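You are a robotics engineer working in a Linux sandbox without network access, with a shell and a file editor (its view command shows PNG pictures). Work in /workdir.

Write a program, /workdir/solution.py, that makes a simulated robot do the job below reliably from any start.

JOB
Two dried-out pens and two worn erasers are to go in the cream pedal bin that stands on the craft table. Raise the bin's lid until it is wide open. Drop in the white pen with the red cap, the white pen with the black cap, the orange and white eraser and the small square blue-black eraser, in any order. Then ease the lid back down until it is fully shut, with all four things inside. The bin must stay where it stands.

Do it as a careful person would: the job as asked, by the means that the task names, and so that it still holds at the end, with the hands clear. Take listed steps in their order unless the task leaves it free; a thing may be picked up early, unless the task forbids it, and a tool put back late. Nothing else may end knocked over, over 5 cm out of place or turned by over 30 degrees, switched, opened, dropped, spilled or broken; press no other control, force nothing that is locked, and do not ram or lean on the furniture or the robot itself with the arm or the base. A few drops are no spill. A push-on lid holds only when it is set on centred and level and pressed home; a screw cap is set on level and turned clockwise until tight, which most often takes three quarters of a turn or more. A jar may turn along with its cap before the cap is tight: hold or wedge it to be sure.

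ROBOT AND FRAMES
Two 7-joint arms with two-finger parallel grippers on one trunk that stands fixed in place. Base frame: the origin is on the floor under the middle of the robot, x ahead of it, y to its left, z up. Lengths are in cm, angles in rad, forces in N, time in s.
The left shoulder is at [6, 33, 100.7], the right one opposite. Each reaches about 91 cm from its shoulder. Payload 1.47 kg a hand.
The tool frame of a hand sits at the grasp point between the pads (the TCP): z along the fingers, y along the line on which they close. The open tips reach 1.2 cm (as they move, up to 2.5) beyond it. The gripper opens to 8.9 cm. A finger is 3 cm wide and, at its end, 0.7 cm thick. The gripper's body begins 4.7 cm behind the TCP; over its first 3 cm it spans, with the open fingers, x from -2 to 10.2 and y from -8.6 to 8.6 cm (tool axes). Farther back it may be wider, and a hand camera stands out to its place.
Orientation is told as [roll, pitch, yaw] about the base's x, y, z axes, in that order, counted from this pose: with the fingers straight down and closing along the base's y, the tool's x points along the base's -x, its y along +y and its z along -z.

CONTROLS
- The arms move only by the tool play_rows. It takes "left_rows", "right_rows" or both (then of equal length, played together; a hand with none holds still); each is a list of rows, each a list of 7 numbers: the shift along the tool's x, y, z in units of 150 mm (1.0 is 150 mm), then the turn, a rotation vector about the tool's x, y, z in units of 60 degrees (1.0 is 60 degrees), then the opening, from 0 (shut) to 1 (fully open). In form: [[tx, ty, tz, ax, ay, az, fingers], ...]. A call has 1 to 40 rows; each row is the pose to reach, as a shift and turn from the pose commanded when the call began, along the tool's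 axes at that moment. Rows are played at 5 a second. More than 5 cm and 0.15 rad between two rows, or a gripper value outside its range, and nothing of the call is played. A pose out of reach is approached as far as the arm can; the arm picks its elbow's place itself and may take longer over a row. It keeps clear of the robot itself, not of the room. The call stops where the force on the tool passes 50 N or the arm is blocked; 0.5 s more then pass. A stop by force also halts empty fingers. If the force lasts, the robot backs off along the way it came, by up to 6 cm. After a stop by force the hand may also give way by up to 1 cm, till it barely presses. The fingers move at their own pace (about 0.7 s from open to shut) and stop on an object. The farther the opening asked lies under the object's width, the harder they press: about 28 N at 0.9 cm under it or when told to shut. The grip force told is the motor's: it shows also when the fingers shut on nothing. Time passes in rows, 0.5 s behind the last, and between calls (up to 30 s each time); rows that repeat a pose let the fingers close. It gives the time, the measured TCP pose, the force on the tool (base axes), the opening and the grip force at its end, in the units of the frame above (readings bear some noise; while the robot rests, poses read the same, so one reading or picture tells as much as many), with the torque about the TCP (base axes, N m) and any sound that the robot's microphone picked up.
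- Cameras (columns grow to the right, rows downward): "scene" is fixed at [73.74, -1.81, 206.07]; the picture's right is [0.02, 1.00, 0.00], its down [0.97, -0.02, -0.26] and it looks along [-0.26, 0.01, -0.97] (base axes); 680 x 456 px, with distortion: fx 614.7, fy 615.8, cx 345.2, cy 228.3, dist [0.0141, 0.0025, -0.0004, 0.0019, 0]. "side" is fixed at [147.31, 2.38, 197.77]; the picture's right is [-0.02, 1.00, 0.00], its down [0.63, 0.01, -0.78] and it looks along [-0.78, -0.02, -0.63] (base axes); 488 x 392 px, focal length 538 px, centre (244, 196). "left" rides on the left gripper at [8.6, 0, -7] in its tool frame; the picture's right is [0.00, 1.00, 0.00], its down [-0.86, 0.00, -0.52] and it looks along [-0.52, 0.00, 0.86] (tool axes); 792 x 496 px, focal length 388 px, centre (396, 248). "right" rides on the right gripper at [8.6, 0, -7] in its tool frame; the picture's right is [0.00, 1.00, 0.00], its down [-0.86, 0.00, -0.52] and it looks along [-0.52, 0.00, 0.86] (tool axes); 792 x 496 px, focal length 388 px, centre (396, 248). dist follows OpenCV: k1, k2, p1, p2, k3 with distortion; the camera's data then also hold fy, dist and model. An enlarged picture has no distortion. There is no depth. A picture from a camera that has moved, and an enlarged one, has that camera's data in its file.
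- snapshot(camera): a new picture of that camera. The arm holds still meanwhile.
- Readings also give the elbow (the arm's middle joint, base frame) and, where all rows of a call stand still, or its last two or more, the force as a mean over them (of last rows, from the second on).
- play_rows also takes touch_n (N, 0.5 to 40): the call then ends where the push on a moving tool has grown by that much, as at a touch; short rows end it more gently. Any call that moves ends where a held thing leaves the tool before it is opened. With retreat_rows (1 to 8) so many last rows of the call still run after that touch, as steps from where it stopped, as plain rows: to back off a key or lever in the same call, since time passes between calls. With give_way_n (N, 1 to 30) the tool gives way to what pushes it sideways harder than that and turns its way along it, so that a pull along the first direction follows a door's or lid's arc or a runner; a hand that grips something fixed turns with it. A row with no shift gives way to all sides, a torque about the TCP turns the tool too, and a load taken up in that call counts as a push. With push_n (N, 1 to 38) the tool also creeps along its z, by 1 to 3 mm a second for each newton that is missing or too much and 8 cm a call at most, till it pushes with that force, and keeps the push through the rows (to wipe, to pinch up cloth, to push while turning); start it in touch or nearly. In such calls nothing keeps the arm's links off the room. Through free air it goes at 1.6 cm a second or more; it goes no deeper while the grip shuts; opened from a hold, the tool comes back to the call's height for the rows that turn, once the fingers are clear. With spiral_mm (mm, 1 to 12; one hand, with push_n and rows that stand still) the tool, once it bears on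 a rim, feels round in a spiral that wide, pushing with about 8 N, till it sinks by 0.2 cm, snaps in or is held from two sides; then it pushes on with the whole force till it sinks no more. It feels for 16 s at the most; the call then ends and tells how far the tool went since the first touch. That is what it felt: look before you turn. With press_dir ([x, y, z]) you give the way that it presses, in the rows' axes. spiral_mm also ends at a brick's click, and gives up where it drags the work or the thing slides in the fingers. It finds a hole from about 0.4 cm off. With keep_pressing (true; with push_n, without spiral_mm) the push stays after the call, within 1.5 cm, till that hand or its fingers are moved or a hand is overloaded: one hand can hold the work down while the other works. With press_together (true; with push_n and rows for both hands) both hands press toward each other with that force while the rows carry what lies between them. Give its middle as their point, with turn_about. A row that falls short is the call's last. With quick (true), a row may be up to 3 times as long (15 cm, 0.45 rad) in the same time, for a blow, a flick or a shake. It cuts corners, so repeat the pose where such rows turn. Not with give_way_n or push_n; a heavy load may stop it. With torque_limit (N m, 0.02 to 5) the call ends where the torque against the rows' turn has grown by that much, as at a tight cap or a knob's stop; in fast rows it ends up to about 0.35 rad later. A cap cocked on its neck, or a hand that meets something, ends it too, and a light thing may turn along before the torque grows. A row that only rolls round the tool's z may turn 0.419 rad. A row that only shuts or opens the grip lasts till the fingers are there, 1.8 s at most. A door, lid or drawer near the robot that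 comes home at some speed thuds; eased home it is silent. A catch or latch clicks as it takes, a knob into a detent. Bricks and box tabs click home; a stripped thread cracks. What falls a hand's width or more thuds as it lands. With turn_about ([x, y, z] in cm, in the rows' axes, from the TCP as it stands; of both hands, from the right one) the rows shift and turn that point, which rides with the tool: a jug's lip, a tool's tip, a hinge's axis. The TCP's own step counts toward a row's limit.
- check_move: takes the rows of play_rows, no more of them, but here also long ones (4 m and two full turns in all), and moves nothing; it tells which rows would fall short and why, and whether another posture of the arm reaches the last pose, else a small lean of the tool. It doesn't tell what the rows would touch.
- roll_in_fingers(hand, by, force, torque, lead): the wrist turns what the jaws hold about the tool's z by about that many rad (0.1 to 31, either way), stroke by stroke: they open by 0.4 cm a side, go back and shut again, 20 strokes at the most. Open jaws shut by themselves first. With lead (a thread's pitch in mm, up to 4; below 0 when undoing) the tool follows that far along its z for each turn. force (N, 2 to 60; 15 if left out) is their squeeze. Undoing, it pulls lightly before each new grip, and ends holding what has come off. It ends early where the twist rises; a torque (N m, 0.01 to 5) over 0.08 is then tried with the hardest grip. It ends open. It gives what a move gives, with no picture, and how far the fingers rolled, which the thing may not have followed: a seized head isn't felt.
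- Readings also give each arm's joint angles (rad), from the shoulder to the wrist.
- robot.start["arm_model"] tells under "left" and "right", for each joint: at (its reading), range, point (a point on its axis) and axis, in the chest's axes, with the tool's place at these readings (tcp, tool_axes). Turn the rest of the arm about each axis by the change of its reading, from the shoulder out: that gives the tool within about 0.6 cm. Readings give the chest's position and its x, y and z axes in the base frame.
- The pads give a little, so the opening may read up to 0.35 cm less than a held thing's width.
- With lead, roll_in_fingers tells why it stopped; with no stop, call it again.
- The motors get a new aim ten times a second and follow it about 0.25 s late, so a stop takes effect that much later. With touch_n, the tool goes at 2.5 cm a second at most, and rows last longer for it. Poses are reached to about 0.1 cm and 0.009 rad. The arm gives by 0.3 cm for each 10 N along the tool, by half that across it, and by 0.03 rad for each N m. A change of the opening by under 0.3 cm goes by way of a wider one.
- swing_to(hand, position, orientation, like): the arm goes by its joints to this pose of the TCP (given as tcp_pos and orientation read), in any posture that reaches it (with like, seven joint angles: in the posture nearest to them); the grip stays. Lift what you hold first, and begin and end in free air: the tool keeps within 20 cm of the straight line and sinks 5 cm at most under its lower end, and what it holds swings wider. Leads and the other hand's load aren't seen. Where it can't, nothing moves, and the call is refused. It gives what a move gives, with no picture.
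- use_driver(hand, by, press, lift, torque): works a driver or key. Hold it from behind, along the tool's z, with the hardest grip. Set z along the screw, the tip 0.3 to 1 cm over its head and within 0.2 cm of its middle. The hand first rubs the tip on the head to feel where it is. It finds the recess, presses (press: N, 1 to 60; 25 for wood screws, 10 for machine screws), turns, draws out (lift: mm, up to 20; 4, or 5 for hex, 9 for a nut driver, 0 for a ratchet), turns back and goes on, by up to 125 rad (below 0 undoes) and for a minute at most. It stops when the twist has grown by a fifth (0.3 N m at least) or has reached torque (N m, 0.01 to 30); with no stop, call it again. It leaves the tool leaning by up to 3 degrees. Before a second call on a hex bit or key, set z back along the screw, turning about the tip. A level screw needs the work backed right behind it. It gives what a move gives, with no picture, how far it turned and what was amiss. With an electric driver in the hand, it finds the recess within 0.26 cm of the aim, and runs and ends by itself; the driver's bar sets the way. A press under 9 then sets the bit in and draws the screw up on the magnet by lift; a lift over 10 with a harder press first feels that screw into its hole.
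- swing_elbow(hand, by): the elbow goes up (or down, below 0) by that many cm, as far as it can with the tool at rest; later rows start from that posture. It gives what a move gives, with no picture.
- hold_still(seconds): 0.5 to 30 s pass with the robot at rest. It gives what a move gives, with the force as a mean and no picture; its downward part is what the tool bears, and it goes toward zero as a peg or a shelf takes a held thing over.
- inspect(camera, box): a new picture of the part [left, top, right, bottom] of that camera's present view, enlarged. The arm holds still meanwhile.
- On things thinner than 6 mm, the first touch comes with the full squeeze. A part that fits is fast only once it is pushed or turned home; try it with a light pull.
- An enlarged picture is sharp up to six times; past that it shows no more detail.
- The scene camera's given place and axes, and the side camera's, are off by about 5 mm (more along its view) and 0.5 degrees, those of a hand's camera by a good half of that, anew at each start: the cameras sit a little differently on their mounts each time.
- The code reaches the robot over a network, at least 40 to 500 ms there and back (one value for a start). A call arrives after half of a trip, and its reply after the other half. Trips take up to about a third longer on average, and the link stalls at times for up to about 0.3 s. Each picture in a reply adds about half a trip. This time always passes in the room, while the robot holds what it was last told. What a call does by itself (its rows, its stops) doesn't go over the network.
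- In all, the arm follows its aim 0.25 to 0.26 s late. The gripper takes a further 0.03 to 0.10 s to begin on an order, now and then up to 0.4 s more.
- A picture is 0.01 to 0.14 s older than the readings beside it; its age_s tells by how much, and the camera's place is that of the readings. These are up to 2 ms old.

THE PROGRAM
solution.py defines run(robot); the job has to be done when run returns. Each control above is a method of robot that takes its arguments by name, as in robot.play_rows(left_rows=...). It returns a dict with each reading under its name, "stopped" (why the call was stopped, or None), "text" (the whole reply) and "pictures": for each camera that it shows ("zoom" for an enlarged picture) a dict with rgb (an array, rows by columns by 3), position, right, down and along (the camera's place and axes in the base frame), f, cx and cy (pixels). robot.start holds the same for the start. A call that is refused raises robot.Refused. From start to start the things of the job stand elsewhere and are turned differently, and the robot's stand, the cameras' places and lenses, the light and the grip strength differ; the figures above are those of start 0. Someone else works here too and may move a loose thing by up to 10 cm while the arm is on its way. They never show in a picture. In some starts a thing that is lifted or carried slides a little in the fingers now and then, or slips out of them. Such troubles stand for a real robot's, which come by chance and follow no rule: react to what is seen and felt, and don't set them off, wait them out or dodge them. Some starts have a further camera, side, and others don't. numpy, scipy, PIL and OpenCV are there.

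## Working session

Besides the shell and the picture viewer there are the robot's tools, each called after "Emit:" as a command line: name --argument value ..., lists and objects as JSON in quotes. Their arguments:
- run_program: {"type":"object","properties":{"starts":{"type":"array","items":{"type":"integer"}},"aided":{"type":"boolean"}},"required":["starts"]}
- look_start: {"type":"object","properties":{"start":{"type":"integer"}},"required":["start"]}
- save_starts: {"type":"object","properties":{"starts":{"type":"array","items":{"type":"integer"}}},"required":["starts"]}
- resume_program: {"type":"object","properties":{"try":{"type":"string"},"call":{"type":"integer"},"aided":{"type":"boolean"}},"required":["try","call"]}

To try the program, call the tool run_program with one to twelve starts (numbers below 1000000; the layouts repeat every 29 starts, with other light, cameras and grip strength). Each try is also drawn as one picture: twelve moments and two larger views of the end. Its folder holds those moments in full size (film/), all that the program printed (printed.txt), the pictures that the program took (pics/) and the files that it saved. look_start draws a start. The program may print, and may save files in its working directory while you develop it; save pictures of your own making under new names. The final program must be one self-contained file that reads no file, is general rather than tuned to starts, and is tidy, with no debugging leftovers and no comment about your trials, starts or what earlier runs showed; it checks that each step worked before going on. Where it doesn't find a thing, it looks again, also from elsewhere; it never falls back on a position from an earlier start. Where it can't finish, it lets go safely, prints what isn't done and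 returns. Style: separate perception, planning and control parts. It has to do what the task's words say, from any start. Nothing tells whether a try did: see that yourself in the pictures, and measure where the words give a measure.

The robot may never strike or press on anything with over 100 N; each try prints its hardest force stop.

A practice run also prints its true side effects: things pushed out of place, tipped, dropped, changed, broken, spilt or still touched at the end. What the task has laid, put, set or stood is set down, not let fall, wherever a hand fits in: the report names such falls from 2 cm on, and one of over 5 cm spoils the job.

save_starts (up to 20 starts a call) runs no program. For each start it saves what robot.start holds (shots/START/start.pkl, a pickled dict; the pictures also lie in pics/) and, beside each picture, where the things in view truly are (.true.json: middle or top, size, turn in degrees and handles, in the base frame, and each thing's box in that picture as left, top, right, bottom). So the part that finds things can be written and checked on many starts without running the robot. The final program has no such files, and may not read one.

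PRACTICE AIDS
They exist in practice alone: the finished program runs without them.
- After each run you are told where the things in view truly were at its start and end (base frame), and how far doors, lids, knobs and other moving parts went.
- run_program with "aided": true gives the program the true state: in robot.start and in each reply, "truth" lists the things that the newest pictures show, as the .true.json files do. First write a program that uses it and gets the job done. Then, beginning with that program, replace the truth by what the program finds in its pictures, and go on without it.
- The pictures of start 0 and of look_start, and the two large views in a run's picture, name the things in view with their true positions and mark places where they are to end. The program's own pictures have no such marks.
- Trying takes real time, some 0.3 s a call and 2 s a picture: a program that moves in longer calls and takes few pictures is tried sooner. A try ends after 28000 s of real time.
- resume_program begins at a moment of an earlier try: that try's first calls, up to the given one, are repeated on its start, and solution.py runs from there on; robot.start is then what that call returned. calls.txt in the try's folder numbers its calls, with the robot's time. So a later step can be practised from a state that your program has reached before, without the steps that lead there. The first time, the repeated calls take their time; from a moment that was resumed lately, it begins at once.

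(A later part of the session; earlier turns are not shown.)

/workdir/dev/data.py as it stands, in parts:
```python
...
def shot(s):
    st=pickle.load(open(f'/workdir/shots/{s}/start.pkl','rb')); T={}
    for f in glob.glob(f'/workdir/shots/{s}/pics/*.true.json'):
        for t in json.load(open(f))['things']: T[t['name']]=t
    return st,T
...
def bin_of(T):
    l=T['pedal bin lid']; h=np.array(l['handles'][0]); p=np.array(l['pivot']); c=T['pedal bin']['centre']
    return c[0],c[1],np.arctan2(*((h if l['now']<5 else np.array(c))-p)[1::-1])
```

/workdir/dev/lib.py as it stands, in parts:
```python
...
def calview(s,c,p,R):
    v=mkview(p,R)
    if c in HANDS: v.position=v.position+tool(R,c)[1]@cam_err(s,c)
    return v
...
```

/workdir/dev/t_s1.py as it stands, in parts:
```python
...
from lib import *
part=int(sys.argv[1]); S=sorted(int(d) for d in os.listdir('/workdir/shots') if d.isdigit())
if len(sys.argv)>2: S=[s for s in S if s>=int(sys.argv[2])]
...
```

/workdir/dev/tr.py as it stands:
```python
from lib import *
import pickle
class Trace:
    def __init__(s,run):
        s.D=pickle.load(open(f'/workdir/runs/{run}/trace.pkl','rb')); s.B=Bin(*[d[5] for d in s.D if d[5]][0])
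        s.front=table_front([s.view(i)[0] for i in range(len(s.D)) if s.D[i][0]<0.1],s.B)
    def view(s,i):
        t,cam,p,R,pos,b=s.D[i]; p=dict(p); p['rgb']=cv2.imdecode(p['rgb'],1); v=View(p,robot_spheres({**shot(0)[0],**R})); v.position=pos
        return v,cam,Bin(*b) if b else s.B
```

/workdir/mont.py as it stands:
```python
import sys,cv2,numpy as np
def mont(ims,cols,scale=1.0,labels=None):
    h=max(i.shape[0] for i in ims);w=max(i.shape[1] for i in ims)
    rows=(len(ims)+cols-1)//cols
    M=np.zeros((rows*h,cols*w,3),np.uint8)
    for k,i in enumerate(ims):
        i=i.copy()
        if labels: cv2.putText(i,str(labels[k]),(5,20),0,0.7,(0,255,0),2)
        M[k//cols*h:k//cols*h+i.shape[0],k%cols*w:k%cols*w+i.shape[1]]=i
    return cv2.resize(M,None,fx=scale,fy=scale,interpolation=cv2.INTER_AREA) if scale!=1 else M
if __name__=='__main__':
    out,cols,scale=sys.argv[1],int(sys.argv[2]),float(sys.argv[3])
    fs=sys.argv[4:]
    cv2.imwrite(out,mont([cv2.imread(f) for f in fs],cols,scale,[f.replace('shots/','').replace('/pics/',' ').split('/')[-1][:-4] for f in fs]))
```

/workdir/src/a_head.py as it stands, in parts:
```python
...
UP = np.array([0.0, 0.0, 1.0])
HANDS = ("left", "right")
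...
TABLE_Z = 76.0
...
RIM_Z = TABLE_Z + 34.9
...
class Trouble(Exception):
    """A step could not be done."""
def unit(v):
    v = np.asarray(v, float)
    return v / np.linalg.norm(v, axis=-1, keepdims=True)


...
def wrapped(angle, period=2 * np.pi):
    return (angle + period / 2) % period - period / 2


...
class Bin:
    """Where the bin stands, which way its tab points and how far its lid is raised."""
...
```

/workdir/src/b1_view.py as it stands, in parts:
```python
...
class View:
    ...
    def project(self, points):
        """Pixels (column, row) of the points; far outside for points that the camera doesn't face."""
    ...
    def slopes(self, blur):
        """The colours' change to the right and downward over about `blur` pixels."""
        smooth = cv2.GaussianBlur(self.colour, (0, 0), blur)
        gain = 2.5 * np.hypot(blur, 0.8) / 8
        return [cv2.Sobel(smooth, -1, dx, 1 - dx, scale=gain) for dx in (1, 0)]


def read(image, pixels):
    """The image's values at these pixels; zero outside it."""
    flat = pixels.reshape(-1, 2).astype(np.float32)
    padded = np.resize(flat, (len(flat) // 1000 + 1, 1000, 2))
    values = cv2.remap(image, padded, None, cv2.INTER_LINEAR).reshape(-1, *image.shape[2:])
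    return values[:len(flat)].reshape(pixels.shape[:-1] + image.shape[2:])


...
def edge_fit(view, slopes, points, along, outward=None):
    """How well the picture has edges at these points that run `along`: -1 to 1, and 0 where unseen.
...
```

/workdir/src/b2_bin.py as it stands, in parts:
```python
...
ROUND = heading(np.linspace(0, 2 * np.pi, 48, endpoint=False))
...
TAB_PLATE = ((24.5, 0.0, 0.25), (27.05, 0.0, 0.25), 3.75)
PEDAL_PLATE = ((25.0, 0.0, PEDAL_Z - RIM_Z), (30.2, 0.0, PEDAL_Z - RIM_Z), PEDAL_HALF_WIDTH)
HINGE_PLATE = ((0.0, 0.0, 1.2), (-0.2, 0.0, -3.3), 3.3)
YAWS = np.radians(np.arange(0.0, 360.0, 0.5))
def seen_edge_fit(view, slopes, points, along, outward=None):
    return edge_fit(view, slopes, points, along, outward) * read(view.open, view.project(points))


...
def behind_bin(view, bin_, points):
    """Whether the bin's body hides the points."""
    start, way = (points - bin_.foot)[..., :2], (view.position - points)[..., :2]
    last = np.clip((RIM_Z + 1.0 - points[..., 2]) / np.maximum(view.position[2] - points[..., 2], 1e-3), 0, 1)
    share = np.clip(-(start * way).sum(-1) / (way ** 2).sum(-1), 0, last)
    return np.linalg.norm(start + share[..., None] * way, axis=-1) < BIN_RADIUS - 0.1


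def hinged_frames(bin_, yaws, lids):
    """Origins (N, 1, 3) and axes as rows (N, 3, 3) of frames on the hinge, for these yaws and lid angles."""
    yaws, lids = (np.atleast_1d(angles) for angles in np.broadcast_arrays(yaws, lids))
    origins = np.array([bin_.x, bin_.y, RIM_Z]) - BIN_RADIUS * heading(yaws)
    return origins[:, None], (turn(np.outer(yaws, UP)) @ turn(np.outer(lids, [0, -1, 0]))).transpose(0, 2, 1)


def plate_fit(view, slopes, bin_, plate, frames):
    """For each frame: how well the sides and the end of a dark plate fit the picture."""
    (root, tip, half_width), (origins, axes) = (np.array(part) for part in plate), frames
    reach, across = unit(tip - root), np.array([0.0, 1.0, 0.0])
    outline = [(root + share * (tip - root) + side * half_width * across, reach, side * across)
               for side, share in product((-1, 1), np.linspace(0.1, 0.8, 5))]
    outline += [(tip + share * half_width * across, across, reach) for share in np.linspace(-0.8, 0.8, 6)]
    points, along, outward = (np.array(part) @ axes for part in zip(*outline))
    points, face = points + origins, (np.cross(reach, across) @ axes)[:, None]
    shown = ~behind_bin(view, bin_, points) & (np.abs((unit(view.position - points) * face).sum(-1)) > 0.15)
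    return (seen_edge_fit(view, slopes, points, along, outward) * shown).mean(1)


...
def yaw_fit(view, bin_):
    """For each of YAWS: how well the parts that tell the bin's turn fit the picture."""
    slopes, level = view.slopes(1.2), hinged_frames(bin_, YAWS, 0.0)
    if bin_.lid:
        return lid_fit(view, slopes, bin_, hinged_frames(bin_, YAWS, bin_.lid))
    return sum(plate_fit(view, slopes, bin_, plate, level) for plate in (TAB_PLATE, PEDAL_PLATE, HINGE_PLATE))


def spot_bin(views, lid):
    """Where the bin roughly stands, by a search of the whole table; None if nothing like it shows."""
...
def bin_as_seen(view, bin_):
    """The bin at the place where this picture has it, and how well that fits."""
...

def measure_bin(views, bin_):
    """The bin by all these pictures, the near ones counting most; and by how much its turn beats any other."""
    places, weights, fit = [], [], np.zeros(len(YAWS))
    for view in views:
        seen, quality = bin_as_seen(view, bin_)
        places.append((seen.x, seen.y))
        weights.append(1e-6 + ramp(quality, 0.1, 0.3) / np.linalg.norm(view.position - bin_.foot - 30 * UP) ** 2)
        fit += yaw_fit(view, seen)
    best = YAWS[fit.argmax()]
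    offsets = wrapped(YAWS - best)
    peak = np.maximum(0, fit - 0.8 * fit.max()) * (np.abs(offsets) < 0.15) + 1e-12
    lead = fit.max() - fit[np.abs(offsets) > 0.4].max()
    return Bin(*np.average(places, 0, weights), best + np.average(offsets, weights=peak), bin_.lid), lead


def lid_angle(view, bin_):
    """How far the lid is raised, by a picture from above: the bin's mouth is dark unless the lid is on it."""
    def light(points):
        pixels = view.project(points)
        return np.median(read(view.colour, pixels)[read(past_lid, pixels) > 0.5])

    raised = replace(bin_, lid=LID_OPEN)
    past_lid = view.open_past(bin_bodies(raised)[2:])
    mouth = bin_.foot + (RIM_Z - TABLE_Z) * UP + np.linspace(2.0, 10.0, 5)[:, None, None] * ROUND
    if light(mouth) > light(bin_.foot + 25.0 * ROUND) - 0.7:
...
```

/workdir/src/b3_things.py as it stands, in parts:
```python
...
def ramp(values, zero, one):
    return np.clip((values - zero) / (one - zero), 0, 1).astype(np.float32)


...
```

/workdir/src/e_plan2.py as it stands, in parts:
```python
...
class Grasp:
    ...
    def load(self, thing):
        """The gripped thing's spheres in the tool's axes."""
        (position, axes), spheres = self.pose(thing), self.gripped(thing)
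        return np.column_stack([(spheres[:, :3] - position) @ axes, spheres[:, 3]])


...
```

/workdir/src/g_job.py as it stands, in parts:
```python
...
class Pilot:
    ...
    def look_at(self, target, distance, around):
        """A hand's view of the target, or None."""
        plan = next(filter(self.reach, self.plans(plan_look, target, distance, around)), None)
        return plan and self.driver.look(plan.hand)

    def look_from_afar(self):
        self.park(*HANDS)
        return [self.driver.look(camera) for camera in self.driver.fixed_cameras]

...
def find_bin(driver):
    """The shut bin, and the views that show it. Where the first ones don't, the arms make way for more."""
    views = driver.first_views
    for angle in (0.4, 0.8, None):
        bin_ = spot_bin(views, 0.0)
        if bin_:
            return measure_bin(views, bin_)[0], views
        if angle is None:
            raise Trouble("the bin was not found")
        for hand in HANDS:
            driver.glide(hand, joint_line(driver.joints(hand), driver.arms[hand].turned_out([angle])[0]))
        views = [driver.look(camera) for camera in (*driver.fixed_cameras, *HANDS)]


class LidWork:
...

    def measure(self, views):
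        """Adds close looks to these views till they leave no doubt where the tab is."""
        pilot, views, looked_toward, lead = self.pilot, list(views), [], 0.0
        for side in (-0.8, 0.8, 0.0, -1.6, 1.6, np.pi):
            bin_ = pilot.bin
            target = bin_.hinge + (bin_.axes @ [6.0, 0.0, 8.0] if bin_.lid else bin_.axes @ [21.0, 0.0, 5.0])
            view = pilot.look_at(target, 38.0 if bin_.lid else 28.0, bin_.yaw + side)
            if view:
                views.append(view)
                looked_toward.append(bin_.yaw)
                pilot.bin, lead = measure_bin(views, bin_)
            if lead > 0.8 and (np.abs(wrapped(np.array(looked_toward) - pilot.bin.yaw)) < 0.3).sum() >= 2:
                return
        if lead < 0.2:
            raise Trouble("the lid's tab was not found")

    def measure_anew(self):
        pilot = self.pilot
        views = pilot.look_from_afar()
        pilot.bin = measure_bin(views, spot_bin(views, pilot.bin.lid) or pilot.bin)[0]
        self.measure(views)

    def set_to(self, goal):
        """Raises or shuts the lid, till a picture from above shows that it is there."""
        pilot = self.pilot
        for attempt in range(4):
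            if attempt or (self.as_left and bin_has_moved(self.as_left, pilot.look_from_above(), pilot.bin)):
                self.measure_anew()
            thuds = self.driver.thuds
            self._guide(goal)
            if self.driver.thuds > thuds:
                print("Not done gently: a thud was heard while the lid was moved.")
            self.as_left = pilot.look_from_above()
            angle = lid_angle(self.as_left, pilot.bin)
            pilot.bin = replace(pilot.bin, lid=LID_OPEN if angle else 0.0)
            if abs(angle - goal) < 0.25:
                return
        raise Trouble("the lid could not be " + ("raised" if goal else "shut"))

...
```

```bash
cd /workdir; cat src/a_head.py; grep -n "def plan_look" -A45 src/*.py
```

```text
"""Raise a pedal bin's lid, drop two pens and two erasers in, and ease the lid shut.

The file has four parts: what is known of the scene, perception, planning and control.
Lengths are in cm and angles in rad, in the robot's base frame unless said otherwise.
"""
from dataclasses import dataclass, replace
from itertools import product

import cv2
import numpy as np
from scipy.spatial.transform import Rotation

# ======================================================================================
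# The scene: geometry helpers, the hands, the bin and the things that go into it
# ======================================================================================

UP = np.array([0.0, 0.0, 1.0])
HANDS = ("left", "right")
FINGERS_DOWN = np.diag([-1.0, 1.0, -1.0])
FULL_OPENING = 8.87
FINGER_HALF_WIDTH = 1.5
FINGER_THICKNESS = 0.7
HAND_CAMERA_PLACE = np.array([8.6, 0.0, -7.0])
HAND_CAMERA_ALONG = np.array([-0.518, 0.0, 0.855])

TABLE_Z = 76.0
BIN_RADIUS = 12.5
BIN_FLOOR = 2.4           # over the table
RIM_Z = TABLE_Z + 34.9
LID_HEIGHT = 4.6
LID_OPEN = np.radians(94.0)
TAB_END = 14.7            # from the bin's axis
TAB_HALF_WIDTH = 4.0
TAB_THICKNESS = 0.6
TAB_RISE = 0.2            # of the tab's middle over the hinge
PEDAL_END = 17.5
PEDAL_HALF_WIDTH = 5.0
PEDAL_Z = TABLE_Z + 4.4


class Trouble(Exception):
    """A step could not be done."""


def unit(v):
    v = np.asarray(v, float)
    return v / np.linalg.norm(v, axis=-1, keepdims=True)


def turn(vector):
    """Rotation matrix (or a stack of them) of a rotation vector."""
    return Rotation.from_rotvec(vector).as_matrix()


def turn_vector(matrix):
    return Rotation.from_matrix(matrix).as_rotvec()


def wrapped(angle, period=2 * np.pi):
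    return (angle + period / 2) % period - period / 2


def heading(angle):
    """Level unit vector(s) at this angle from the base's x."""
    angle = np.asarray(angle, float)
    return np.stack([np.cos(angle), np.sin(angle), np.zeros_like(angle)], -1)


def tool_axes(z, x):
    """Tool orientation with its z along `z` and its x as near to `x` as can be."""
    z = unit(z)
    x = unit(x - z * np.dot(x, z))
    return np.column_stack([x, np.cross(z, x), z])


def tip_reach(opening):
    """How far the finger tips stand beyond the TCP; they swing on 5.5 cm links."""
    return np.sqrt(5.5 ** 2 - (opening / 2 - 0.89) ** 2) - 3.0


@dataclass(frozen=True)
class Bin:
    """Where the bin stands, which way its tab points and how far its lid is raised."""
    x: float
    y: float
    yaw: float
    lid: float = 0.0

    @property
    def foot(self):
        return np.array([self.x, self.y, TABLE_Z])

    @property
    def axes(self):
        """Columns: toward the tab, along the hinge, up."""
        return turn(UP * self.yaw)

    @property
    def hinge(self):
        return np.array([self.x, self.y, RIM_Z]) - BIN_RADIUS * heading(self.yaw)

    def lid_axes(self, angle=None):
        """Columns: from the hinge to the tab, along the hinge, out of the lid's top."""
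        angle = self.lid if angle is None else angle
        return self.axes @ turn([0.0, -angle, 0.0])


@dataclass(frozen=True)
class Kind:
    """A thing of the job: its size, and its coloured stretches along its length."""
    name: str
    length: float
    width: float
    height: float
    parts: tuple          # (colour, from, to), measured from the middle
    odds: float = 1.0     # of its lying so

    @property
    def is_pen(self):
        return self.length > FULL_OPENING

    @property
    def is_block(self):
        return len(self.parts) == 1

    @property
    def symmetry(self):
        """The least turn after which it looks the same."""
        return 2 * np.pi if not self.is_block else np.pi / 2 if self.length == self.width else np.pi

    def strips(self):
        """Its outline in pieces: the side in quarter turns, the colour there, and points along the side."""
        strips = [(quarter, self.parts[part][0], np.linspace(-1, 1, 4) * (self.width / 2 - 0.4))
                  for quarter, part in ((0, -1), (2, 0))]
        return strips + [(quarter, colour, (quarter - 2) * np.linspace(begin + 0.4, end - 0.4, 6))
                         for quarter, (colour, begin, end) in product((1, 3), self.parts)]

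    def on_edge(self):
        return self if self.is_pen else replace(self, width=self.height, height=self.width, odds=0.8)


KINDS = (
    Kind("pen with the red cap", 13.6, 1.15, 1.15, (("white", -6.8, 3.4), ("red", 3.4, 6.8))),
    Kind("pen with the black cap", 13.6, 1.15, 1.15, (("white", -6.8, 3.4), ("black", 3.4, 6.8))),
    Kind("orange and white eraser", 6.2, 2.2, 1.2, (("orange", -3.1, 0.8), ("white", 0.8, 3.1))),
    Kind("blue-black eraser", 2.8, 2.8, 1.2, (("black", -1.4, 1.4),)),
)


@dataclass(frozen=True, eq=False)
class Thing:
    """A thing as it was seen lying on the table."""
    kind: Kind
    x: float
    y: float
    yaw: float
    score: float
    clutter: np.ndarray   # rows of x, y on other things round it

    @property
    def middle(self):
        return np.array([self.x, self.y, TABLE_Z + self.kind.height / 2])

    def distance(self, other):
        return np.hypot(self.x - other.x, self.y - other.y)

    def covers(self, other):
        """Whether the two take up some of the same place."""
        mine, theirs = self.spheres(), other.spheres()
        return np.linalg.norm(mine[:, None, :2] - theirs[:, :2], axis=-1).min() < 1.3

    def spheres(self):
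        """Rows of x, y, z, radius that enclose it."""
        kind = self.kind
        count = int(np.ceil(kind.length / 2.3))
        along = (np.arange(count) + 0.5) / count * kind.length - kind.length / 2
        centres = self.middle + along[:, None] * heading(self.yaw)
        return np.column_stack([centres, np.full(count, np.hypot(kind.width, kind.length / count) / 2)])
src/e_plan2.py:233:def plan_look(space, now, target, distance, around, rng):
src/e_plan2.py-234-    """Postures in which the hand's camera faces the target past its fingers, steeply if it can.
src/e_plan2.py-235-
src/e_plan2.py-236-    `around` is the direction from the target in which the camera should stand."""
src/e_plan2.py-237-    count, arm = 300, space.arm
src/e_plan2.py-238-    off, steep = rng.normal(0, 0.9, count), rng.uniform(0.6, 1.5, count)
src/e_plan2.py-239-    sights = -heading(around + off) * np.cos(steep)[:, None] - UP * np.sin(steep)[:, None]
src/e_plan2.py-240-    places = target - sights * distance * rng.uniform(0.85, 1.15, (count, 1))
src/e_plan2.py-241-    in_tool = tool_axes(turn([0, 0.12, 0]) @ HAND_CAMERA_ALONG, np.array([1.0, 0, 0]))
src/e_plan2.py-242-    axes = np.array([tool_axes(sight, rng.normal(size=3)) @ in_tool.T for sight in sights])
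src/e_plan2.py-243-    q, index = postures_for(arm, now, places - axes @ HAND_CAMERA_PLACE, axes, rng, tries=2)
src/e_plan2.py-244-    if not len(q):
src/e_plan2.py-245-        return []
src/e_plan2.py-246-    on_line = places[index, None] + np.linspace(0.15, 0.9, 6)[:, None] * (target - places[index])[:, None]
src/e_plan2.py-247-    unseen = sphere_gaps(on_line, np.full(6, 3.0), *arm.spheres(q, NO_SPHERES)).min((1, 2)) < 0
src/e_plan2.py-248-    unseen |= bin_distance(space.bin, on_line).min(1) < 0.3
src/e_plan2.py-249-    cost = 0.5 * posture_cost(arm, q, now) + 1.5 * off[index] ** 2 + 10 * np.maximum(0, 1.2 - steep[index]) ** 2
src/e_plan2.py-250-    cost[unseen | (space.clearance(q) < 4.0) | (arm.agility(q) < 0.06)] = np.inf
src/e_plan2.py-251-    return [LookPlan(cost[i], arm.hand, q[i]) for i in np.argsort(cost)[:4] if np.isfinite(cost[i])]
src/e_plan2.py-252-
src/e_plan2.py-253-
src/e_plan2.py-254-def survey_places(bin_, near):
src/e_plan2.py-255-    """Places to look at, round the bin and farther out on the table, those nearest to `near` first."""
src/e_plan2.py-256-    places = np.vstack([bin_.foot + 21.0 * ROUND[::8], grid([45.0, 72.0], [-46.0, 46.0], TABLE_Z).reshape(-1, 3)])
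src/e_plan2.py-257-    return list(places[np.argsort(np.linalg.norm(places - near, axis=1))])
src/e_plan2.py-258-
src/e_plan2.py-259-
src/e_plan2.py-260-def parking_posture(arm, bin_):
src/e_plan2.py-261-    """The rest posture, turned outward till it is well clear of the open lid."""
src/e_plan2.py-262-    postures = arm.turned_out([0.35, 0.6, 0.85])
src/e_plan2.py-263-    gaps = Space(arm, replace(bin_, lid=LID_OPEN), NO_SPHERES, hand_spheres(FULL_OPENING)).clearance(postures)
src/e_plan2.py-264-    return postures[int(np.minimum(gaps, 5.0).argmax())]
```

```bash
cd /workdir/dev; cat trace.py; cat > t_lay.py <<'E'
from lib import *
for s in range(29):
    st,T=shot(s); x,y,yaw=bin_of(T); 
    o=[ (k,np.round(bin_of(shot(k)[1])[:2],1).tolist(),round(np.degrees(bin_of(shot(k)[1])[2])), 'side' in shot(k)[0]['pictures']) for k in range(1015,1073) if k%29==s]
    print(s,round(x,1),round(y,1),round(np.degrees(yaw)),'side' in st['pictures'],o)
E
python t_lay.py
```

```text
# ---------------- development trace ----------------
import pickle, time, traceback
_D={'data':[],'t':0}
def _wrap(cls,name,after):
    f=getattr(cls,name)
    def g(self,*a,**k):
        r=f(self,*a,**k); after(self,r,*a,**k); return r
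    setattr(cls,name,g)
_LOG=[]
def _p(*a): _LOG.append(' '.join(map(str,a)))
def _arr(s,r,hand,reply,position,axes):
    _D['t']=reply['t']
    if not r: _p('\n  NOTARR t=%.0f'%reply['t'],hand,str(reply['stopped']).split(': ')[-1][:22],(s.pose(hand)[0]-position).round(1),reply[hand+'_contact_force'],'w%.2f'%s.opening(hand))
    for w in ('thud','click','crack'):
        if w in reply['text']: _p('<%s>'%w)
    _D['keys']=list(reply)
_wrap(Driver,'_arrived',_arr)
def _vw(s,r,camera,picture):
    p=dict(picture); p['rgb']=cv2.imencode('.png',p['rgb'])[1]
    _D['data'].append((_D['t'],camera,p,{k:v for k,v in s.readings.items() if k.startswith(HANDS)},r.position,_D.get('bin')))
_wrap(Driver,'_view',_vw)
def _ms(s,r,views): b=s.pilot.bin; _D['bin']=(b.x,b.y,b.yaw,b.lid); _p('BIN %.2f %.2f yaw %.1f (+90: %.1f) n=%d'%(b.x,b.y,np.degrees(b.yaw),np.degrees(wrapped(b.yaw+np.pi/2)),len(_D['data'])))
_wrap(LidWork,'measure',_ms)
_wrap(LidWork,'_follow_arc',lambda s,r,plan,a,b:_p('\nARC',plan.hand,'c%.1f'%plan.cost,'%.0f>%.0f'%tuple(np.degrees([a,r])),'t=%.0f'%_D['t']))
def _st(s,r,goal): b=s.pilot.bin; _D['bin']=(b.x,b.y,b.yaw,b.lid)
_wrap(LidWork,'set_to',_st)
_wrap(LidWork,'measure_anew',lambda s,r: _p('ANEW'))
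_wrap(Pilot,'travel',lambda s,r,hand,goal,planned=None: r or _p('NOTRAVEL',hand))
def _rt(s,r,hand,goal,planned):
    if s.loads[hand] is not None and r:
        sp=s.space(hand); _p('R%.1f^%.0f%s'%(carry_risk(sp,s.front,r),sp.arm.pose(dense(r))[0][:,2].max(),'' if planned and r[-2] is planned[-2] or planned and len(planned)==2 else ' REPLAN'))
_wrap(Pilot,'_route',_rt)
_wrap(Driver,'glide',lambda s,r,hand,postures: s.asked_opening[hand]==0 and s.opening(hand)>EMPTY_GRIP and _p('g'))
_wrap(Pilot,'plans',lambda s,r,planner,*a: r or _p('NOPLAN',planner.__name__))
_wrap(Pilot,'look_at',lambda s,r,target,*a:_p('L(%.0f,%.0f)'%tuple(target[:2])+('' if r else 'X')))
_wrap(Pilot,'look_from_afar',lambda s,r:_p('AFAR'))
def _T(t): return t and '(%.1f %.1f %.0f s%.2f%s)'%(t.x,t.y,np.degrees(wrapped(t.yaw)),t.score,'' if t.kind in KINDS else ' EDGE')
_wrap(Collector,'_locate',lambda s,r,kind:_p('\n'+kind.name.replace('pen with the ','')[:6],'t=%.0f'%_D['t'],_T(r)))
_wrap(Sightings,'confirm',lambda s,r,thing,table:_p(_T(r) if not r or r.distance(thing)>1 or r.kind not in KINDS else '%.1f/s%.2f'%(r.distance(thing),r.score)))
_wrap(Collector,'_grip',lambda s,r,plan,t:_p(plan.hand[0],'c%.1f q%d[%s]'%(plan.cost,plan.grasp.quarter%2,','.join('%d'%x for x in plan.grasp.shape*9.99)),'w%.2f'%s.driver.opening(plan.hand) if r else 'NOGRIP'))
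_wrap(Collector,'_carry',lambda s,r,plan,t: r or _p('NOTIN',s.sightings.last_places[t.kind.name].round(0)))
_lw=lid_way_is_clear
def lid_way_is_clear(*a):
    r=_lw(*a); r or _p('LIDWAY'); return r
_la=lid_angle
def lid_angle(*a):
    r=_la(*a); _p('seen %.0f'%np.degrees(r)); return r
_run=run
def run(robot):
    try: _run(robot)
    except Exception: traceback.print_exc(); print(traceback.format_exc())
    pickle.dump(_D['data'],open('trace.pkl','wb')); _p('\ncpu %.0f t %.0f\n'%(time.process_time(),_D['t'])); open('log.txt','w').write(' '.join(_LOG))

_bp=bent_pose
def bent_pose(*a):
    _p('BEND'); return _bp(*a)
_bg=bin_has_gained
def bin_has_gained(*a):
    r=_bg(*a); _p('GAINED' if r else 'notgained'); return r
_wf=way_from_bin
def way_from_bin(*a):
    r=_wf(*a); r.any() and _p('DRAW',r[:2].round(1)); return r
0 58.7 -0.7 13 True [(1015, [58.7, -0.7], 13, True), (1044, [58.7, -0.7], 13, True)]
1 58.8 -10.8 -3 True [(1016, [58.8, -10.8], -3, True), (1045, [58.8, -10.8], -3, True)]
2 57.7 1.2 -2 True [(1017, [57.7, 1.2], -2, True), (1046, [57.7, 1.2], -2, True)]
3 53.8 4.9 -175 True [(1018, [53.8, 4.9], -175, True), (1047, [53.8, 4.9], -175, True)]
4 51.1 -0.4 -90 True [(1019, [51.1, -0.4], -90, True), (1048, [51.1, -0.4], -90, True)]
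5 53.3 -11.2 -173 True [(1020, [53.3, -11.2], -173, True), (1049, [53.3, -11.2], -173, True)]
6 50.8 -4.7 -81 True [(1021, [50.8, -4.7], -81, True), (1050, [50.8, -4.7], -81, True)]
7 56.4 -1.4 -3 True [(1022, [56.4, -1.4], -3, True), (1051, [56.4, -1.4], -3, True)]
8 56.8 -6.1 13 True [(1023, [56.8, -6.1], 13, True), (1052, [56.8, -6.1], 13, True)]
9 51.8 -11.6 -91 True [(1024, [51.8, -11.6], -91, True), (1053, [51.8, -11.6], -91, True)]
10 49.8 -10.4 105 True [(1025, [49.8, -10.4], 105, True), (1054, [49.8, -10.4], 105, True)]
11 55.8 -14.4 -81 True [(1026, [55.8, -14.4], -81, True), (1055, [55.8, -14.4], -81, True)]
12 54.4 -2.0 -102 True [(1027, [54.4, -2.0], -102, True), (1056, [54.4, -2.0], -102, True)]
13 49.8 -1.0 97 True [(1028, [49.8, -1.0], 97, True), (1057, [49.8, -1.0], 97, True)]
14 59.1 -6.4 5 True [(1029, [59.1, -6.4], 5, True), (1058, [59.1, -6.4], 5, True)]
15 58.7 2.4 -7 True [(1030, [58.7, 2.4], -7, True), (1059, [58.7, 2.4], -7, True)]
16 65.0 -5.0 180 True [(1031, [65.0, -5.0], 180, True), (1060, [65.0, -5.0], 180, True)]
17 60.0 -30.0 180 True [(1032, [60.0, -30.0], 180, True), (1061, [60.0, -30.0], 180, True)]
18 48.4 -0.8 -98 True [(1033, [48.4, -0.8], -98, True), (1062, [48.4, -0.8], -98, True)]
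19 58.3 7.1 88 True [(1034, [58.3, 7.1], 88, True), (1063, [58.3, 7.1], 88, True)]
20 62.0 10.1 15 True [(1035, [62.0, 10.1], 15, True), (1064, [62.0, 10.1], 15, True)]
21 52.9 5.7 97 True [(1036, [52.9, 5.7], 97, True), (1065, [52.9, 5.7], 97, True)]
22 43.6 4.8 88 True [(1037, [43.6, 4.8], 88, True), (1066, [43.6, 4.8], 88, True)]
23 52.9 -1.2 -92 True [(1038, [52.9, -1.2], -92, True), (1067, [52.9, -1.2], -92, True)]
24 45.8 5.8 109 True [(1039, [45.8, 5.8], 109, True), (1068, [45.8, 5.8], 109, True)]
25 56.8 -11.8 -87 True [(1040, [56.8, -11.8], -87, True), (1069, [56.8, -11.8], -87, True)]
26 67.0 -1.0 3 True [(1041, [67.0, -1.0], 3, True), (1070, [67.0, -1.0], 3, True)]
27 58.9 2.8 -93 True [(1042, [58.9, 2.8], -93, True), (1071, [58.9, 2.8], -93, True)]
28 62.9 4.6 -14 True [(1043, [62.9, 4.6], -14, True), (1072, [62.9, 4.6], -14, True)]
```

Emit:
save_starts --starts '[2004,2033,2062,2091,2120,2149,2006,2035,2064,2093,2122,2151,2180,2209,2017,2046,2075,2018,2047,2076]'

```text
shots/2004: start.pkl, pics/000_scene.true.json, pics/000_right.true.json, pics/000_left.true.json, pics/000_side.true.json
shots/2033: start.pkl, pics/000_scene.true.json, pics/000_right.true.json, pics/000_left.true.json, pics/000_side.true.json
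shots/2062: start.pkl, pics/000_scene.true.json, pics/000_right.true.json, pics/000_left.true.json, pics/000_side.true.json
shots/2091: start.pkl, pics/000_scene.true.json, pics/000_right.true.json, pics/000_left.true.json, pics/000_side.true.json
shots/2120: start.pkl, pics/000_scene.true.json, pics/000_right.true.json, pics/000_left.true.json, pics/000_side.true.json
shots/2149: start.pkl, pics/000_scene.true.json, pics/000_right.true.json, pics/000_left.true.json, pics/000_side.true.json
shots/2006: start.pkl, pics/000_scene.true.json, pics/000_right.true.json, pics/000_left.true.json, pics/000_side.true.json
shots/2035: start.pkl, pics/000_scene.true.json, pics/000_right.true.json, pics/000_left.true.json, pics/000_side.true.json
shots/2064: start.pkl, pics/000_scene.true.json, pics/000_right.true.json, pics/000_left.true.json, pics/000_side.true.json
shots/2093: start.pkl, pics/000_scene.true.json, pics/000_right.true.json, pics/000_left.true.json, pics/000_side.true.json
shots/2122: start.pkl, pics/000_scene.true.json, pics/000_right.true.json, pics/000_left.true.json, pics/000_side.true.json
shots/2151: start.pkl, pics/000_scene.true.json, pics/000_right.true.json, pics/000_left.true.json, pics/000_side.true.json
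shots/2180: start.pkl, pics/000_scene.true.json, pics/000_right.true.json, pics/000_left.true.json, pics/000_side.true.json
shots/2209: start.pkl, pics/000_scene.true.json, pics/000_right.true.json, pics/000_left.true.json, pics/000_side.true.json
shots/2017: start.pkl, pics/000_scene.true.json, pics/000_right.true.json, pics/000_left.true.json, pics/000_side.true.json
shots/2046: start.pkl, pics/000_scene.true.json, pics/000_right.true.json, pics/000_left.true.json, pics/000_side.true.json
shots/2075: start.pkl, pics/000_scene.true.json, pics/000_right.true.json, pics/000_left.true.json, pics/000_side.true.json
shots/2018: start.pkl, pics/000_scene.true.json, pics/000_right.true.json, pics/000_left.true.json, pics/000_side.true.json
shots/2047: start.pkl, pics/000_scene.true.json, pics/000_right.true.json, pics/000_left.true.json, pics/000_side.true.json
shots/2076: start.pkl, pics/000_scene.true.json, pics/000_right.true.json, pics/000_left.true.json, pics/000_side.true.json
```

```bash
cd /workdir/dev; cat > t_y1.py <<'E'
# raw plate features for all stored start pictures and close looks
from tr import *
import json
part=int(sys.argv[1])
def raw(view,slopes,bin_,plate,frames):
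    (root, tip, half_width), (origins, axes) = (np.array(part) for part in plate), frames
    reach, across = unit(tip - root), np.array([0.0, 1.0, 0.0])
    outline = [(root + share * (tip - root) + side * half_width * across, reach, side * across)
               for side, share in product((-1, 1), np.linspace(0.1, 0.8, 5))]
    outline += [(tip + share * half_width * across, across, reach) for share in np.linspace(-0.8, 0.8, 6)]
    points, along, outward = (np.array(part) @ axes for part in zip(*outline))
    points, face = points + origins, (np.cross(reach, across) @ axes)[:, None]
    shown = ~behind_bin(view, bin_, points) & (np.abs((unit(view.position - points) * face).sum(-1)) > 0.15)
    op=read(view.open,view.project(points))*shown
    fit=edge_fit(view,slopes,points,along,outward)
    ins=points-0.7*outward
    li=read(view.colour,view.project(ins)).mean(-1)
    oi=read(view.open,view.project(ins))*shown*~behind_bin(view,bin_,ins)
    return np.stack([fit,op,li,oi]).astype(np.float16)
def feats(v,m):
    seen,q=bin_as_seen(v,m); sl,level=v.slopes(1.2),hinged_frames(seen,YAWS,0.0)
    top=seen.foot+(RIM_Z-TABLE_Z+3.0)*UP+np.linspace(2,9,5)[:,None,None]*ROUND; px=v.project(top); ok=read(v.open,px)>.5
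    lid=np.median(read(v.colour,px)[ok].mean(-1)) if ok.any() else np.nan
    return dict(seen=(seen.x,seen.y),q=q,pos=v.position,lid=lid,raw=[raw(v,sl,seen,pl,level) for pl in (TAB_PLATE,PEDAL_PLATE,HINGE_PLATE)])
out={}
jobs=[('t',r.split('/')[-2]) for r in sorted(glob.glob('/workdir/runs/*/trace.pkl'))]+[('s',int(s)) for s in sorted(os.listdir('/workdir/shots'))]
for k,j in jobs[part::2]:
    if k=='t':
        try: t=Trace(j)
        except Exception as e: print(j,'skip',e); continue
        s=int(j.split('start')[1]); V=[]
        if t.D[0][0]>0.1: continue
        for i,d in enumerate(t.D):
            if d[0]>0.1 and d[1] not in HANDS: break
            V.append((d[1] if d[0]<0.1 else 'close',t.view(i)[0]))
    else:
        s=j; st,T=shot(s); V=[(c,calview(s,c,p,st)) for c,p in st['pictures'].items()]
    tb=Bin(*bin_of(shot(s%29)[1]))
    b=spot_bin([v for c,v in V if c!='close'],0.0)
    if b is None or np.hypot(b.x-tb.x,b.y-tb.y)>2: print(j,'spot',b); b=tb
    out[(j,s)]=(tb.yaw,[(c,feats(v,b)) for c,v in V])
pickle.dump(out,open(f'/tmp/yaw{part}.pkl','wb')); print(len(out))
E
export OMP_NUM_THREADS=1; time (python t_y1.py 0 & python t_y1.py 1; wait)
```

```text
123
124
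real	3m36.404s
user	6m39.107s
sys	0m21.033s
```

```bash
cd /workdir/dev; cat > t_y2.py <<'E'
import pickle,numpy as np
D={**pickle.load(open('/tmp/yaw0.pkl','rb')),**pickle.load(open('/tmp/yaw1.pkl','rb'))}
Y=np.radians(np.arange(0,360,.5)); wr=lambda a:(a+np.pi)%(2*np.pi)-np.pi
def old(f,k):
    fit,op,li,oi=f['raw'][k].astype(np.float32); return (fit*op).mean(1)
def clampsum(f,k): return np.maximum(old(f,k),0)
def clamppt(f,k):
    fit,op,li,oi=f['raw'][k].astype(np.float32); return (np.maximum(fit,0)*op).mean(1)
def mk(neg,pen,lo=0.5,hi=1.1):
    def g(f,k):
        fit,op,li,oi=f['raw'][k].astype(np.float32)
        lid=f['lid'] if np.isfinite(f['lid']) else np.log(170.)
        dark=np.clip((lid-li-lo)/(hi-lo),0,1)
        e=np.where(fit>0,fit,neg*-fit)
        return (e*op*(dark*oi+(1-oi))-pen*(1-dark)*oi).mean(1)
    return g
V={'old':old,'clampsum':clampsum,'clamppt':clamppt,'d0_0':mk(0,0),'d0_.2':mk(0,.2),'d.5_.2':mk(.5,.2),'d0_.4':mk(0,.4),'d.5_.4':mk(.5,.4)}
if __name__=='__main__':
  for nm,g in V.items():
    for mode in ('all','noside'):
        M=[];E=[]
        for key,(yaw,vs) in D.items():
            tot=sum(g(f,k) for c,f in vs for k in range(3) if c!='close' and (mode=='all' or c!='side'))
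            off=np.abs(wr(Y-yaw)); M.append((tot[off<.15].max()-tot[off>.4].max(),key[1]))
        M.sort(); m=np.array([x[0] for x in M])
        print(nm,mode,'wrong',(m<0).sum(),'of',len(m),'pct1,5,50',np.percentile(m,[1,5,50]).round(2),[(round(float(a),2),b,b%29) for a,b in M[:6]])
E
python t_y2.py
```

```text
old all wrong 7 of 247 pct1,5,50 [-0.1   0.13  0.82] [(-0.23, 1036, 21), (-0.16, 179, 5), (-0.12, 39, 10), (-0.09, 19, 19), (-0.04, 1028, 13), (-0.03, 303, 13)]
old noside wrong 5 of 247 pct1,5,50 [-0.05  0.16  0.61] [(-0.11, 1063, 19), (-0.09, 19, 19), (-0.09, 19, 19), (-0.01, 179, 5), (-0.01, 1034, 19), (0.05, 77, 19)]
clampsum all wrong 1 of 247 pct1,5,50 [0.17 0.29 0.88] [(-0.09, 19, 19), (0.03, 1065, 21), (0.15, 1028, 13), (0.19, 303, 13), (0.19, 303, 13), (0.19, 77, 19)]
clampsum noside wrong 4 of 247 pct1,5,50 [-0.05  0.21  0.6 ] [(-0.09, 19, 19), (-0.09, 19, 19), (-0.09, 1063, 19), (-0.0, 1034, 19), (0.06, 164, 19), (0.07, 77, 19)]
clamppt all wrong 1 of 247 pct1,5,50 [0.3  0.42 0.96] [(-0.03, 19, 19), (0.22, 311, 21), (0.28, 1065, 21), (0.32, 164, 19), (0.33, 313, 23), (0.34, 1063, 19)]
clamppt noside wrong 3 of 247 pct1,5,50 [0.   0.25 0.65] [(-0.08, 1063, 19), (-0.03, 19, 19), (-0.03, 19, 19), (0.05, 164, 19), (0.12, 106, 19), (0.12, 77, 19)]
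d0_0 all wrong 1 of 247 pct1,5,50 [0.22 0.42 0.91] [(-0.07, 19, 19), (0.17, 1065, 21), (0.21, 1028, 13), (0.23, 1063, 19), (0.25, 164, 19), (0.31, 311, 21)]
d0_0 noside wrong 4 of 247 pct1,5,50 [-0.05  0.19  0.63] [(-0.12, 1063, 19), (-0.07, 19, 19), (-0.07, 19, 19), (-0.04, 106, 19), (0.0, 164, 19), (0.04, 77, 19)]
d0_.2 all wrong 1 of 247 pct1,5,50 [0.14 0.47 1.09] [(-0.13, 19, 19), (0.09, 1065, 21), (0.14, 1063, 19), (0.14, 311, 21), (0.15, 1036, 21), (0.21, 1028, 13)]
d0_.2 noside wrong 7 of 247 pct1,5,50 [-0.13  0.14  0.7 ] [(-0.19, 106, 19), (-0.19, 1063, 19), (-0.13, 19, 19), (-0.13, 19, 19), (-0.11, 77, 19), (-0.07, 2033, 3)]
d.5_.2 all wrong 1 of 247 pct1,5,50 [0.28 0.55 1.16] [(-0.12, 19, 19), (0.18, 1065, 21), (0.22, 311, 21), (0.34, 108, 21), (0.35, 1063, 19), (0.37, 164, 19)]
d.5_.2 noside wrong 5 of 247 pct1,5,50 [-0.12  0.12  0.71] [(-0.19, 106, 19), (-0.18, 1063, 19), (-0.12, 19, 19), (-0.12, 19, 19), (-0.06, 77, 19), (0.01, 164, 19)]
d0_.4 all wrong 3 of 247 pct1,5,50 [0.01 0.39 1.17] [(-0.19, 19, 19), (-0.03, 1036, 21), (-0.01, 1065, 21), (0.03, 311, 21), (0.05, 1063, 19), (0.07, 1028, 13)]
d0_.4 noside wrong 11 of 247 pct1,5,50 [-0.25  0.07  0.75] [(-0.34, 106, 19), (-0.26, 77, 19), (-0.25, 1063, 19), (-0.25, 2033, 3), (-0.19, 19, 19), (-0.19, 19, 19)]
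d.5_.4 all wrong 1 of 247 pct1,5,50 [0.13 0.49 1.26] [(-0.18, 19, 19), (0.08, 1065, 21), (0.11, 311, 21), (0.16, 108, 21), (0.24, 1036, 21), (0.25, 1063, 19)]
d.5_.4 noside wrong 12 of 247 pct1,5,50 [-0.2   0.03  0.76] [(-0.34, 106, 19), (-0.26, 1063, 19), (-0.22, 77, 19), (-0.18, 19, 19), (-0.18, 19, 19), (-0.16, 2033, 3)]
```

```bash
cd /workdir/dev; cat > t_y3.py <<'E'
from t_y2 import *
for nm in ('old','clamppt','d0_0','d.5_.2'):
    g=V[nm]; R=[]
    for key,(yaw,vs) in D.items():
        cl=[f for c,f in vs if c=='close']
        if not cl: continue
        off=np.abs(wr(Y-yaw))
        per=[g(f,0)+g(f,1) for f in cl]
        tabs=[g(f,0) for f in cl]
        tot=sum(g(f,k) for c,f in vs for k in range(3))
        clo=sum(g(f,k) for f in cl for k in range(3))
        R.append((key[1],len(cl),np.sort([p[off<.06].max() for p in per])[::-1],[p[off>.4].max() for p in per],tot[off<.15].max()-tot[off>.4].max(),np.degrees(wr(Y[tot.argmax()]-yaw)),clo[off<.15].max()-clo[off>.4].max(),np.sort([p[off<.06].max() for p in tabs])[::-1]))
    print(nm,'n',len(R),'looks',np.bincount([r[1] for r in R]))
    print('  best close true',np.percentile([r[2][0] for r in R],[0,2,10,50]).round(2),' 2nd',np.percentile([r[2][1] for r in R],[0,2,10,50]).round(2),' wrong',np.percentile(np.concatenate([r[3] for r in R]),[50,90,99,100]).round(2))
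    print('  tab only best',np.percentile([r[7][0] for r in R],[0,2,10,50]).round(2),' 2nd',np.percentile([r[7][1] for r in R],[0,2,10,50]).round(2))
    print('  lead all',np.percentile([r[4] for r in R],[0,2,10,50]).round(2),'lead close',np.percentile([r[6] for r in R],[0,2,10,50]).round(2),'err',np.percentile([r[5] for r in R],[0,5,50,95,100]).round(1))
    print('  ',[(r[0],r[0]%29,r[1],round(float(r[6]),2)) for r in sorted(R,key=lambda r:r[6])[:10]])
E
python t_y3.py
```

```text
old n 119 looks [  0   0 112   6   1]
  best close true [0.34 0.37 0.4  0.61]  2nd [0.19 0.25 0.31 0.45]  wrong [0.15 0.2  0.29 0.31]
  tab only best [0.16 0.19 0.24 0.39]  2nd [0.04 0.13 0.16 0.27]
  lead all [0.78 0.84 1.04 1.75] lead close [0.36 0.43 0.51 0.8 ] err [-1.  -0.5 -0.   1.5  4.6]
   [(5, 5, 2, 0.36), (314, 24, 2, 0.37), (108, 21, 2, 0.4), (10, 10, 2, 0.47), (170, 25, 2, 0.49), (13, 13, 2, 0.49), (158, 13, 2, 0.5), (10, 10, 2, 0.5), (13, 13, 2, 0.5), (68, 10, 2, 0.5)]
clamppt n 119 looks [  0   0 112   6   1]
  best close true [0.38 0.4  0.48 0.66]  2nd [0.22 0.29 0.36 0.48]  wrong [0.17 0.22 0.29 0.32]
  tab only best [0.22 0.24 0.29 0.41]  2nd [0.09 0.18 0.23 0.3 ]
  lead all [1.14 1.23 1.46 1.88] lead close [0.38 0.49 0.62 0.87] err [-1.  -0.5 -0.   0.7  2.2]
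   [(314, 24, 2, 0.38), (108, 21, 2, 0.46), (5, 5, 2, 0.48), (158, 13, 2, 0.52), (13, 13, 2, 0.53), (63, 5, 2, 0.56), (13, 13, 2, 0.56), (162, 17, 2, 0.57), (170, 25, 2, 0.58), (68, 10, 2, 0.61)]
d0_0 n 119 looks [  0   0 112   6   1]
  best close true [0.32 0.33 0.39 0.57]  2nd [0.22 0.28 0.3  0.42]  wrong [0.13 0.17 0.22 0.23]
  tab only best [0.19 0.23 0.27 0.39]  2nd [0.08 0.15 0.18 0.29]
  lead all [0.95 1.04 1.31 1.75] lead close [0.34 0.44 0.54 0.79] err [-1.  -0.5 -0.   0.7  2.2]
   [(314, 24, 2, 0.34), (158, 13, 2, 0.41), (5, 5, 2, 0.43), (108, 21, 2, 0.47), (13, 13, 2, 0.48), (22, 22, 2, 0.49), (13, 13, 2, 0.5), (63, 5, 2, 0.51), (21, 21, 2, 0.51), (109, 22, 2, 0.52)]
d.5_.2 n 119 looks [  0   0 112   6   1]
  best close true [0.2  0.22 0.28 0.56]  2nd [0.09 0.11 0.16 0.36]  wrong [0.09 0.14 0.2  0.23]
  tab only best [0.2  0.21 0.23 0.38]  2nd [-0.01  0.08  0.1   0.3 ]
  lead all [0.78 1.08 1.37 2.12] lead close [0.29 0.33 0.4  0.86] err [-1.  -0.5  0.   0.7  2.5]
   [(22, 22, 2, 0.29), (312, 22, 2, 0.33), (22, 22, 2, 0.33), (167, 22, 2, 0.34), (109, 22, 2, 0.36), (80, 22, 2, 0.36), (13, 13, 2, 0.37), (13, 13, 2, 0.37), (138, 22, 2, 0.38), (167, 22, 2, 0.38)]
```

```bash
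cd /workdir; grep -n "measure_bin\|plate_fit\|YAWS" src/*.py | grep -v "^src/b2"; python - <<'E'
import re
p='src/b2_bin.py'; s=open(p).read()
s=s.replace('''    """For each frame: how well the sides and the end of a dark plate fit the picture."""
''','''    """For each frame: how well the sides and the end of a dark plate fit the picture.

    A still darker thing behind the plate doesn't count against it."""
''')
s=s.replace('''    return (seen_edge_fit(view, slopes, points, along, outward) * shown).mean(1)
''','''    return (np.maximum(0, seen_edge_fit(view, slopes, points, along, outward)) * shown).mean(1)
''')
old=s[s.index('def measure_bin'):s.index('def lid_angle')]
new='''def measure_bin(views, bin_):
    """The bin by all these pictures, the near ones counting most; and how well each of YAWS fits them."""
    places, weights, fit = [], [], np.zeros(len(YAWS))
    for view in views:
        seen, quality = bin_as_seen(view, bin_)
        places.append((seen.x, seen.y))
        weights.append(1e-6 + ramp(quality, 0.1, 0.3) / np.linalg.norm(view.position - bin_.foot - 30 * UP) ** 2)
        fit += yaw_fit(view, seen)
    best = YAWS[fit.argmax()]
    offsets = wrapped(YAWS - best)
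    peak = np.maximum(0, fit - 0.8 * fit.max()) * (np.abs(offsets) < 0.15) + 1e-12
    return Bin(*np.average(places, 0, weights), best + np.average(offsets, weights=peak), bin_.lid), fit


def yaws_near(yaw):
    return np.abs(wrapped(YAWS - yaw)) < 0.4


def yaw_lead(fit):
    """By how much the best of YAWS beats any other."""
    return fit.max() - fit[~yaws_near(YAWS[fit.argmax()])].max()


'''
s=s.replace(old,new); open(p,'w').write(s)

p='src/g_job.py'; s=open(p).read()
old=s[s.index('    def measure(self, views):'):s.index('    def set_to(self, goal):')]
new='''    def measure(self, views):
        """Adds close looks to these views till they leave no doubt where the tab is.

        It looks twice where the tab most likely is, and while doubt remains at the next likely side of the bin."""
        pilot, views, looks = self.pilot, list(views), np.zeros(len(YAWS))
        pilot.bin, fit = measure_bin(views, pilot.bin)
        for side in (-0.8, 0.8) * 5:
            sought = replace(pilot.bin, yaw=YAWS[np.where(looks < 2, fit, -np.inf).argmax()])
            target = sought.hinge + sought.axes @ ([6.0, 0.0, 8.0] if sought.lid else [21.0, 0.0, 5.0])
            view = pilot.look_at(target, 38.0 if sought.lid else 28.0, sought.yaw + side)
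            if view:
                views.append(view)
                looks += yaws_near(sought.yaw)
                pilot.bin, fit = measure_bin(views, pilot.bin)
            if yaw_lead(fit) > 0.7 and looks[fit.argmax()] >= 2:
                return
        if yaw_lead(fit) < 0.2:
            raise Trouble("the lid's tab was not found")

    def measure_anew(self):
        pilot = self.pilot
        views = pilot.look_from_afar()
        pilot.bin = spot_bin(views, pilot.bin.lid) or pilot.bin
        self.measure(views)

'''
s=s.replace(old,new)
s=s.replace('''    """The shut bin, and the views that show it. Where the first ones don't, the arms make way for more."""''','''    """The shut bin, and the views that show it. Where the first ones don't, the arms make way for more."""''')
open(p,'w').write(s)
E
grep -n "def table_front" -A25 src/*.py; cd dev; cat > t_y4.py <<'E'
from t_y2 import *
g=V['clamppt']
for mode in ('all','noside','sceneonly'):
    R=[]
    for key,(yaw,vs) in D.items():
        cl=[f for c,f in vs if c=='close'][-2:]
        if not cl: continue
        use=[f for c,f in vs if c!='close' and (mode=='all' or c!='side') and (mode!='sceneonly' or c=='scene')]+cl
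        tot=sum(g(f,k) for f in use for k in range(3)); b=Y[tot.argmax()]; off=wr(Y-b)
        peak=np.maximum(0,tot-.8*tot.max())*(np.abs(off)<.15)+1e-12
        R.append((tot.max()-tot[np.abs(off)>.4].max(),np.degrees(wr(b+np.average(off,weights=peak)-yaw))))
    R=np.array(R); print(mode,np.percentile(R[:,0],[0,2,10,50]).round(2),np.percentile(R[:,1],[0,5,50,95,100]).round(1))
E
python t_y4.py
```

```text
src/g_job.py:108:            return measure_bin(views, bin_)[0], views
src/g_job.py:133:                pilot.bin, lead = measure_bin(views, bin_)
src/g_job.py:142:        pilot.bin = measure_bin(views, spot_bin(views, pilot.bin.lid) or pilot.bin)[0]
src/b3_things.py:24:def table_front(views, bin_):
src/b3_things.py-25-    """How far ahead the table begins: the long straight edge on which the views agree best."""
src/b3_things.py-26-    xs = np.arange(TABLE_AREA[0, 0], bin_.x - 5.0, 0.25)
src/b3_things.py-27-    lines, along = grid(xs, np.arange(-60.0, 61.0, 2.0), TABLE_Z), np.array([0.0, 1.0, 0.0])
src/b3_things.py-28-    fits = np.array([seen_edge_fit(view, view.slopes(max(1.0, 0.35 * view.scale(bin_.foot))), lines, along).mean(1)
src/b3_things.py-29-                     for view in views])
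src/b3_things.py-30-    agreement = np.sqrt(cv2.dilate(fits, np.ones((1, 5))).clip(0)).sum(0)
src/b3_things.py-31-    return xs[(agreement + fits.sum(0)).argmax()]
src/b3_things.py-32-
src/b3_things.py-33-
src/b3_things.py-34-def usual_colour(colour, seen):
src/b3_things.py-35-    """The median colour round each cell, over about a hand's length."""
src/b3_things.py-36-    shrunk, share = (cv2.resize(image, None, fx=0.25, fy=0.25, interpolation=cv2.INTER_AREA)
src/b3_things.py-37-                     for image in (colour, seen))
src/b3_things.py-38-    shrunk = np.where(share[..., None] > 0.99, shrunk, np.nan)
src/b3_things.py-39-    windows = np.lib.stride_tricks.sliding_window_view(
src/b3_things.py-40-        np.pad(shrunk, ((7, 7), (7, 7), (0, 0)), constant_values=np.nan), (15, 15), (0, 1))
src/b3_things.py-41-    ordered = np.sort(windows.reshape(*shrunk.shape, -1))
src/b3_things.py-42-    middle = np.isfinite(ordered).sum(-1, keepdims=True) // 2
src/b3_things.py-43-    median = np.nan_to_num(np.take_along_axis(ordered, middle, -1)[..., 0])
src/b3_things.py-44-    return cv2.resize(median, colour.shape[1::-1])
src/b3_things.py-45-
src/b3_things.py-46-
src/b3_things.py-47-def tint_map(change, tint):
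src/b3_things.py-48-    """How much each cell's colour differs from the table's in this way, from 0 to 1."""
src/b3_things.py-49-    along, size = change @ unit(tint), np.linalg.norm(change, axis=-1) + 1e-6
all [0.81 1.16 1.39 1.87] [-0.7 -0.5 -0.   0.7  1. ]
noside [0.83 0.96 1.11 1.52] [-0.9 -0.5 -0.   0.8  1.4]
sceneonly [0.51 0.73 0.88 1.31] [-0.9 -0.4 -0.   0.9  1.4]
```

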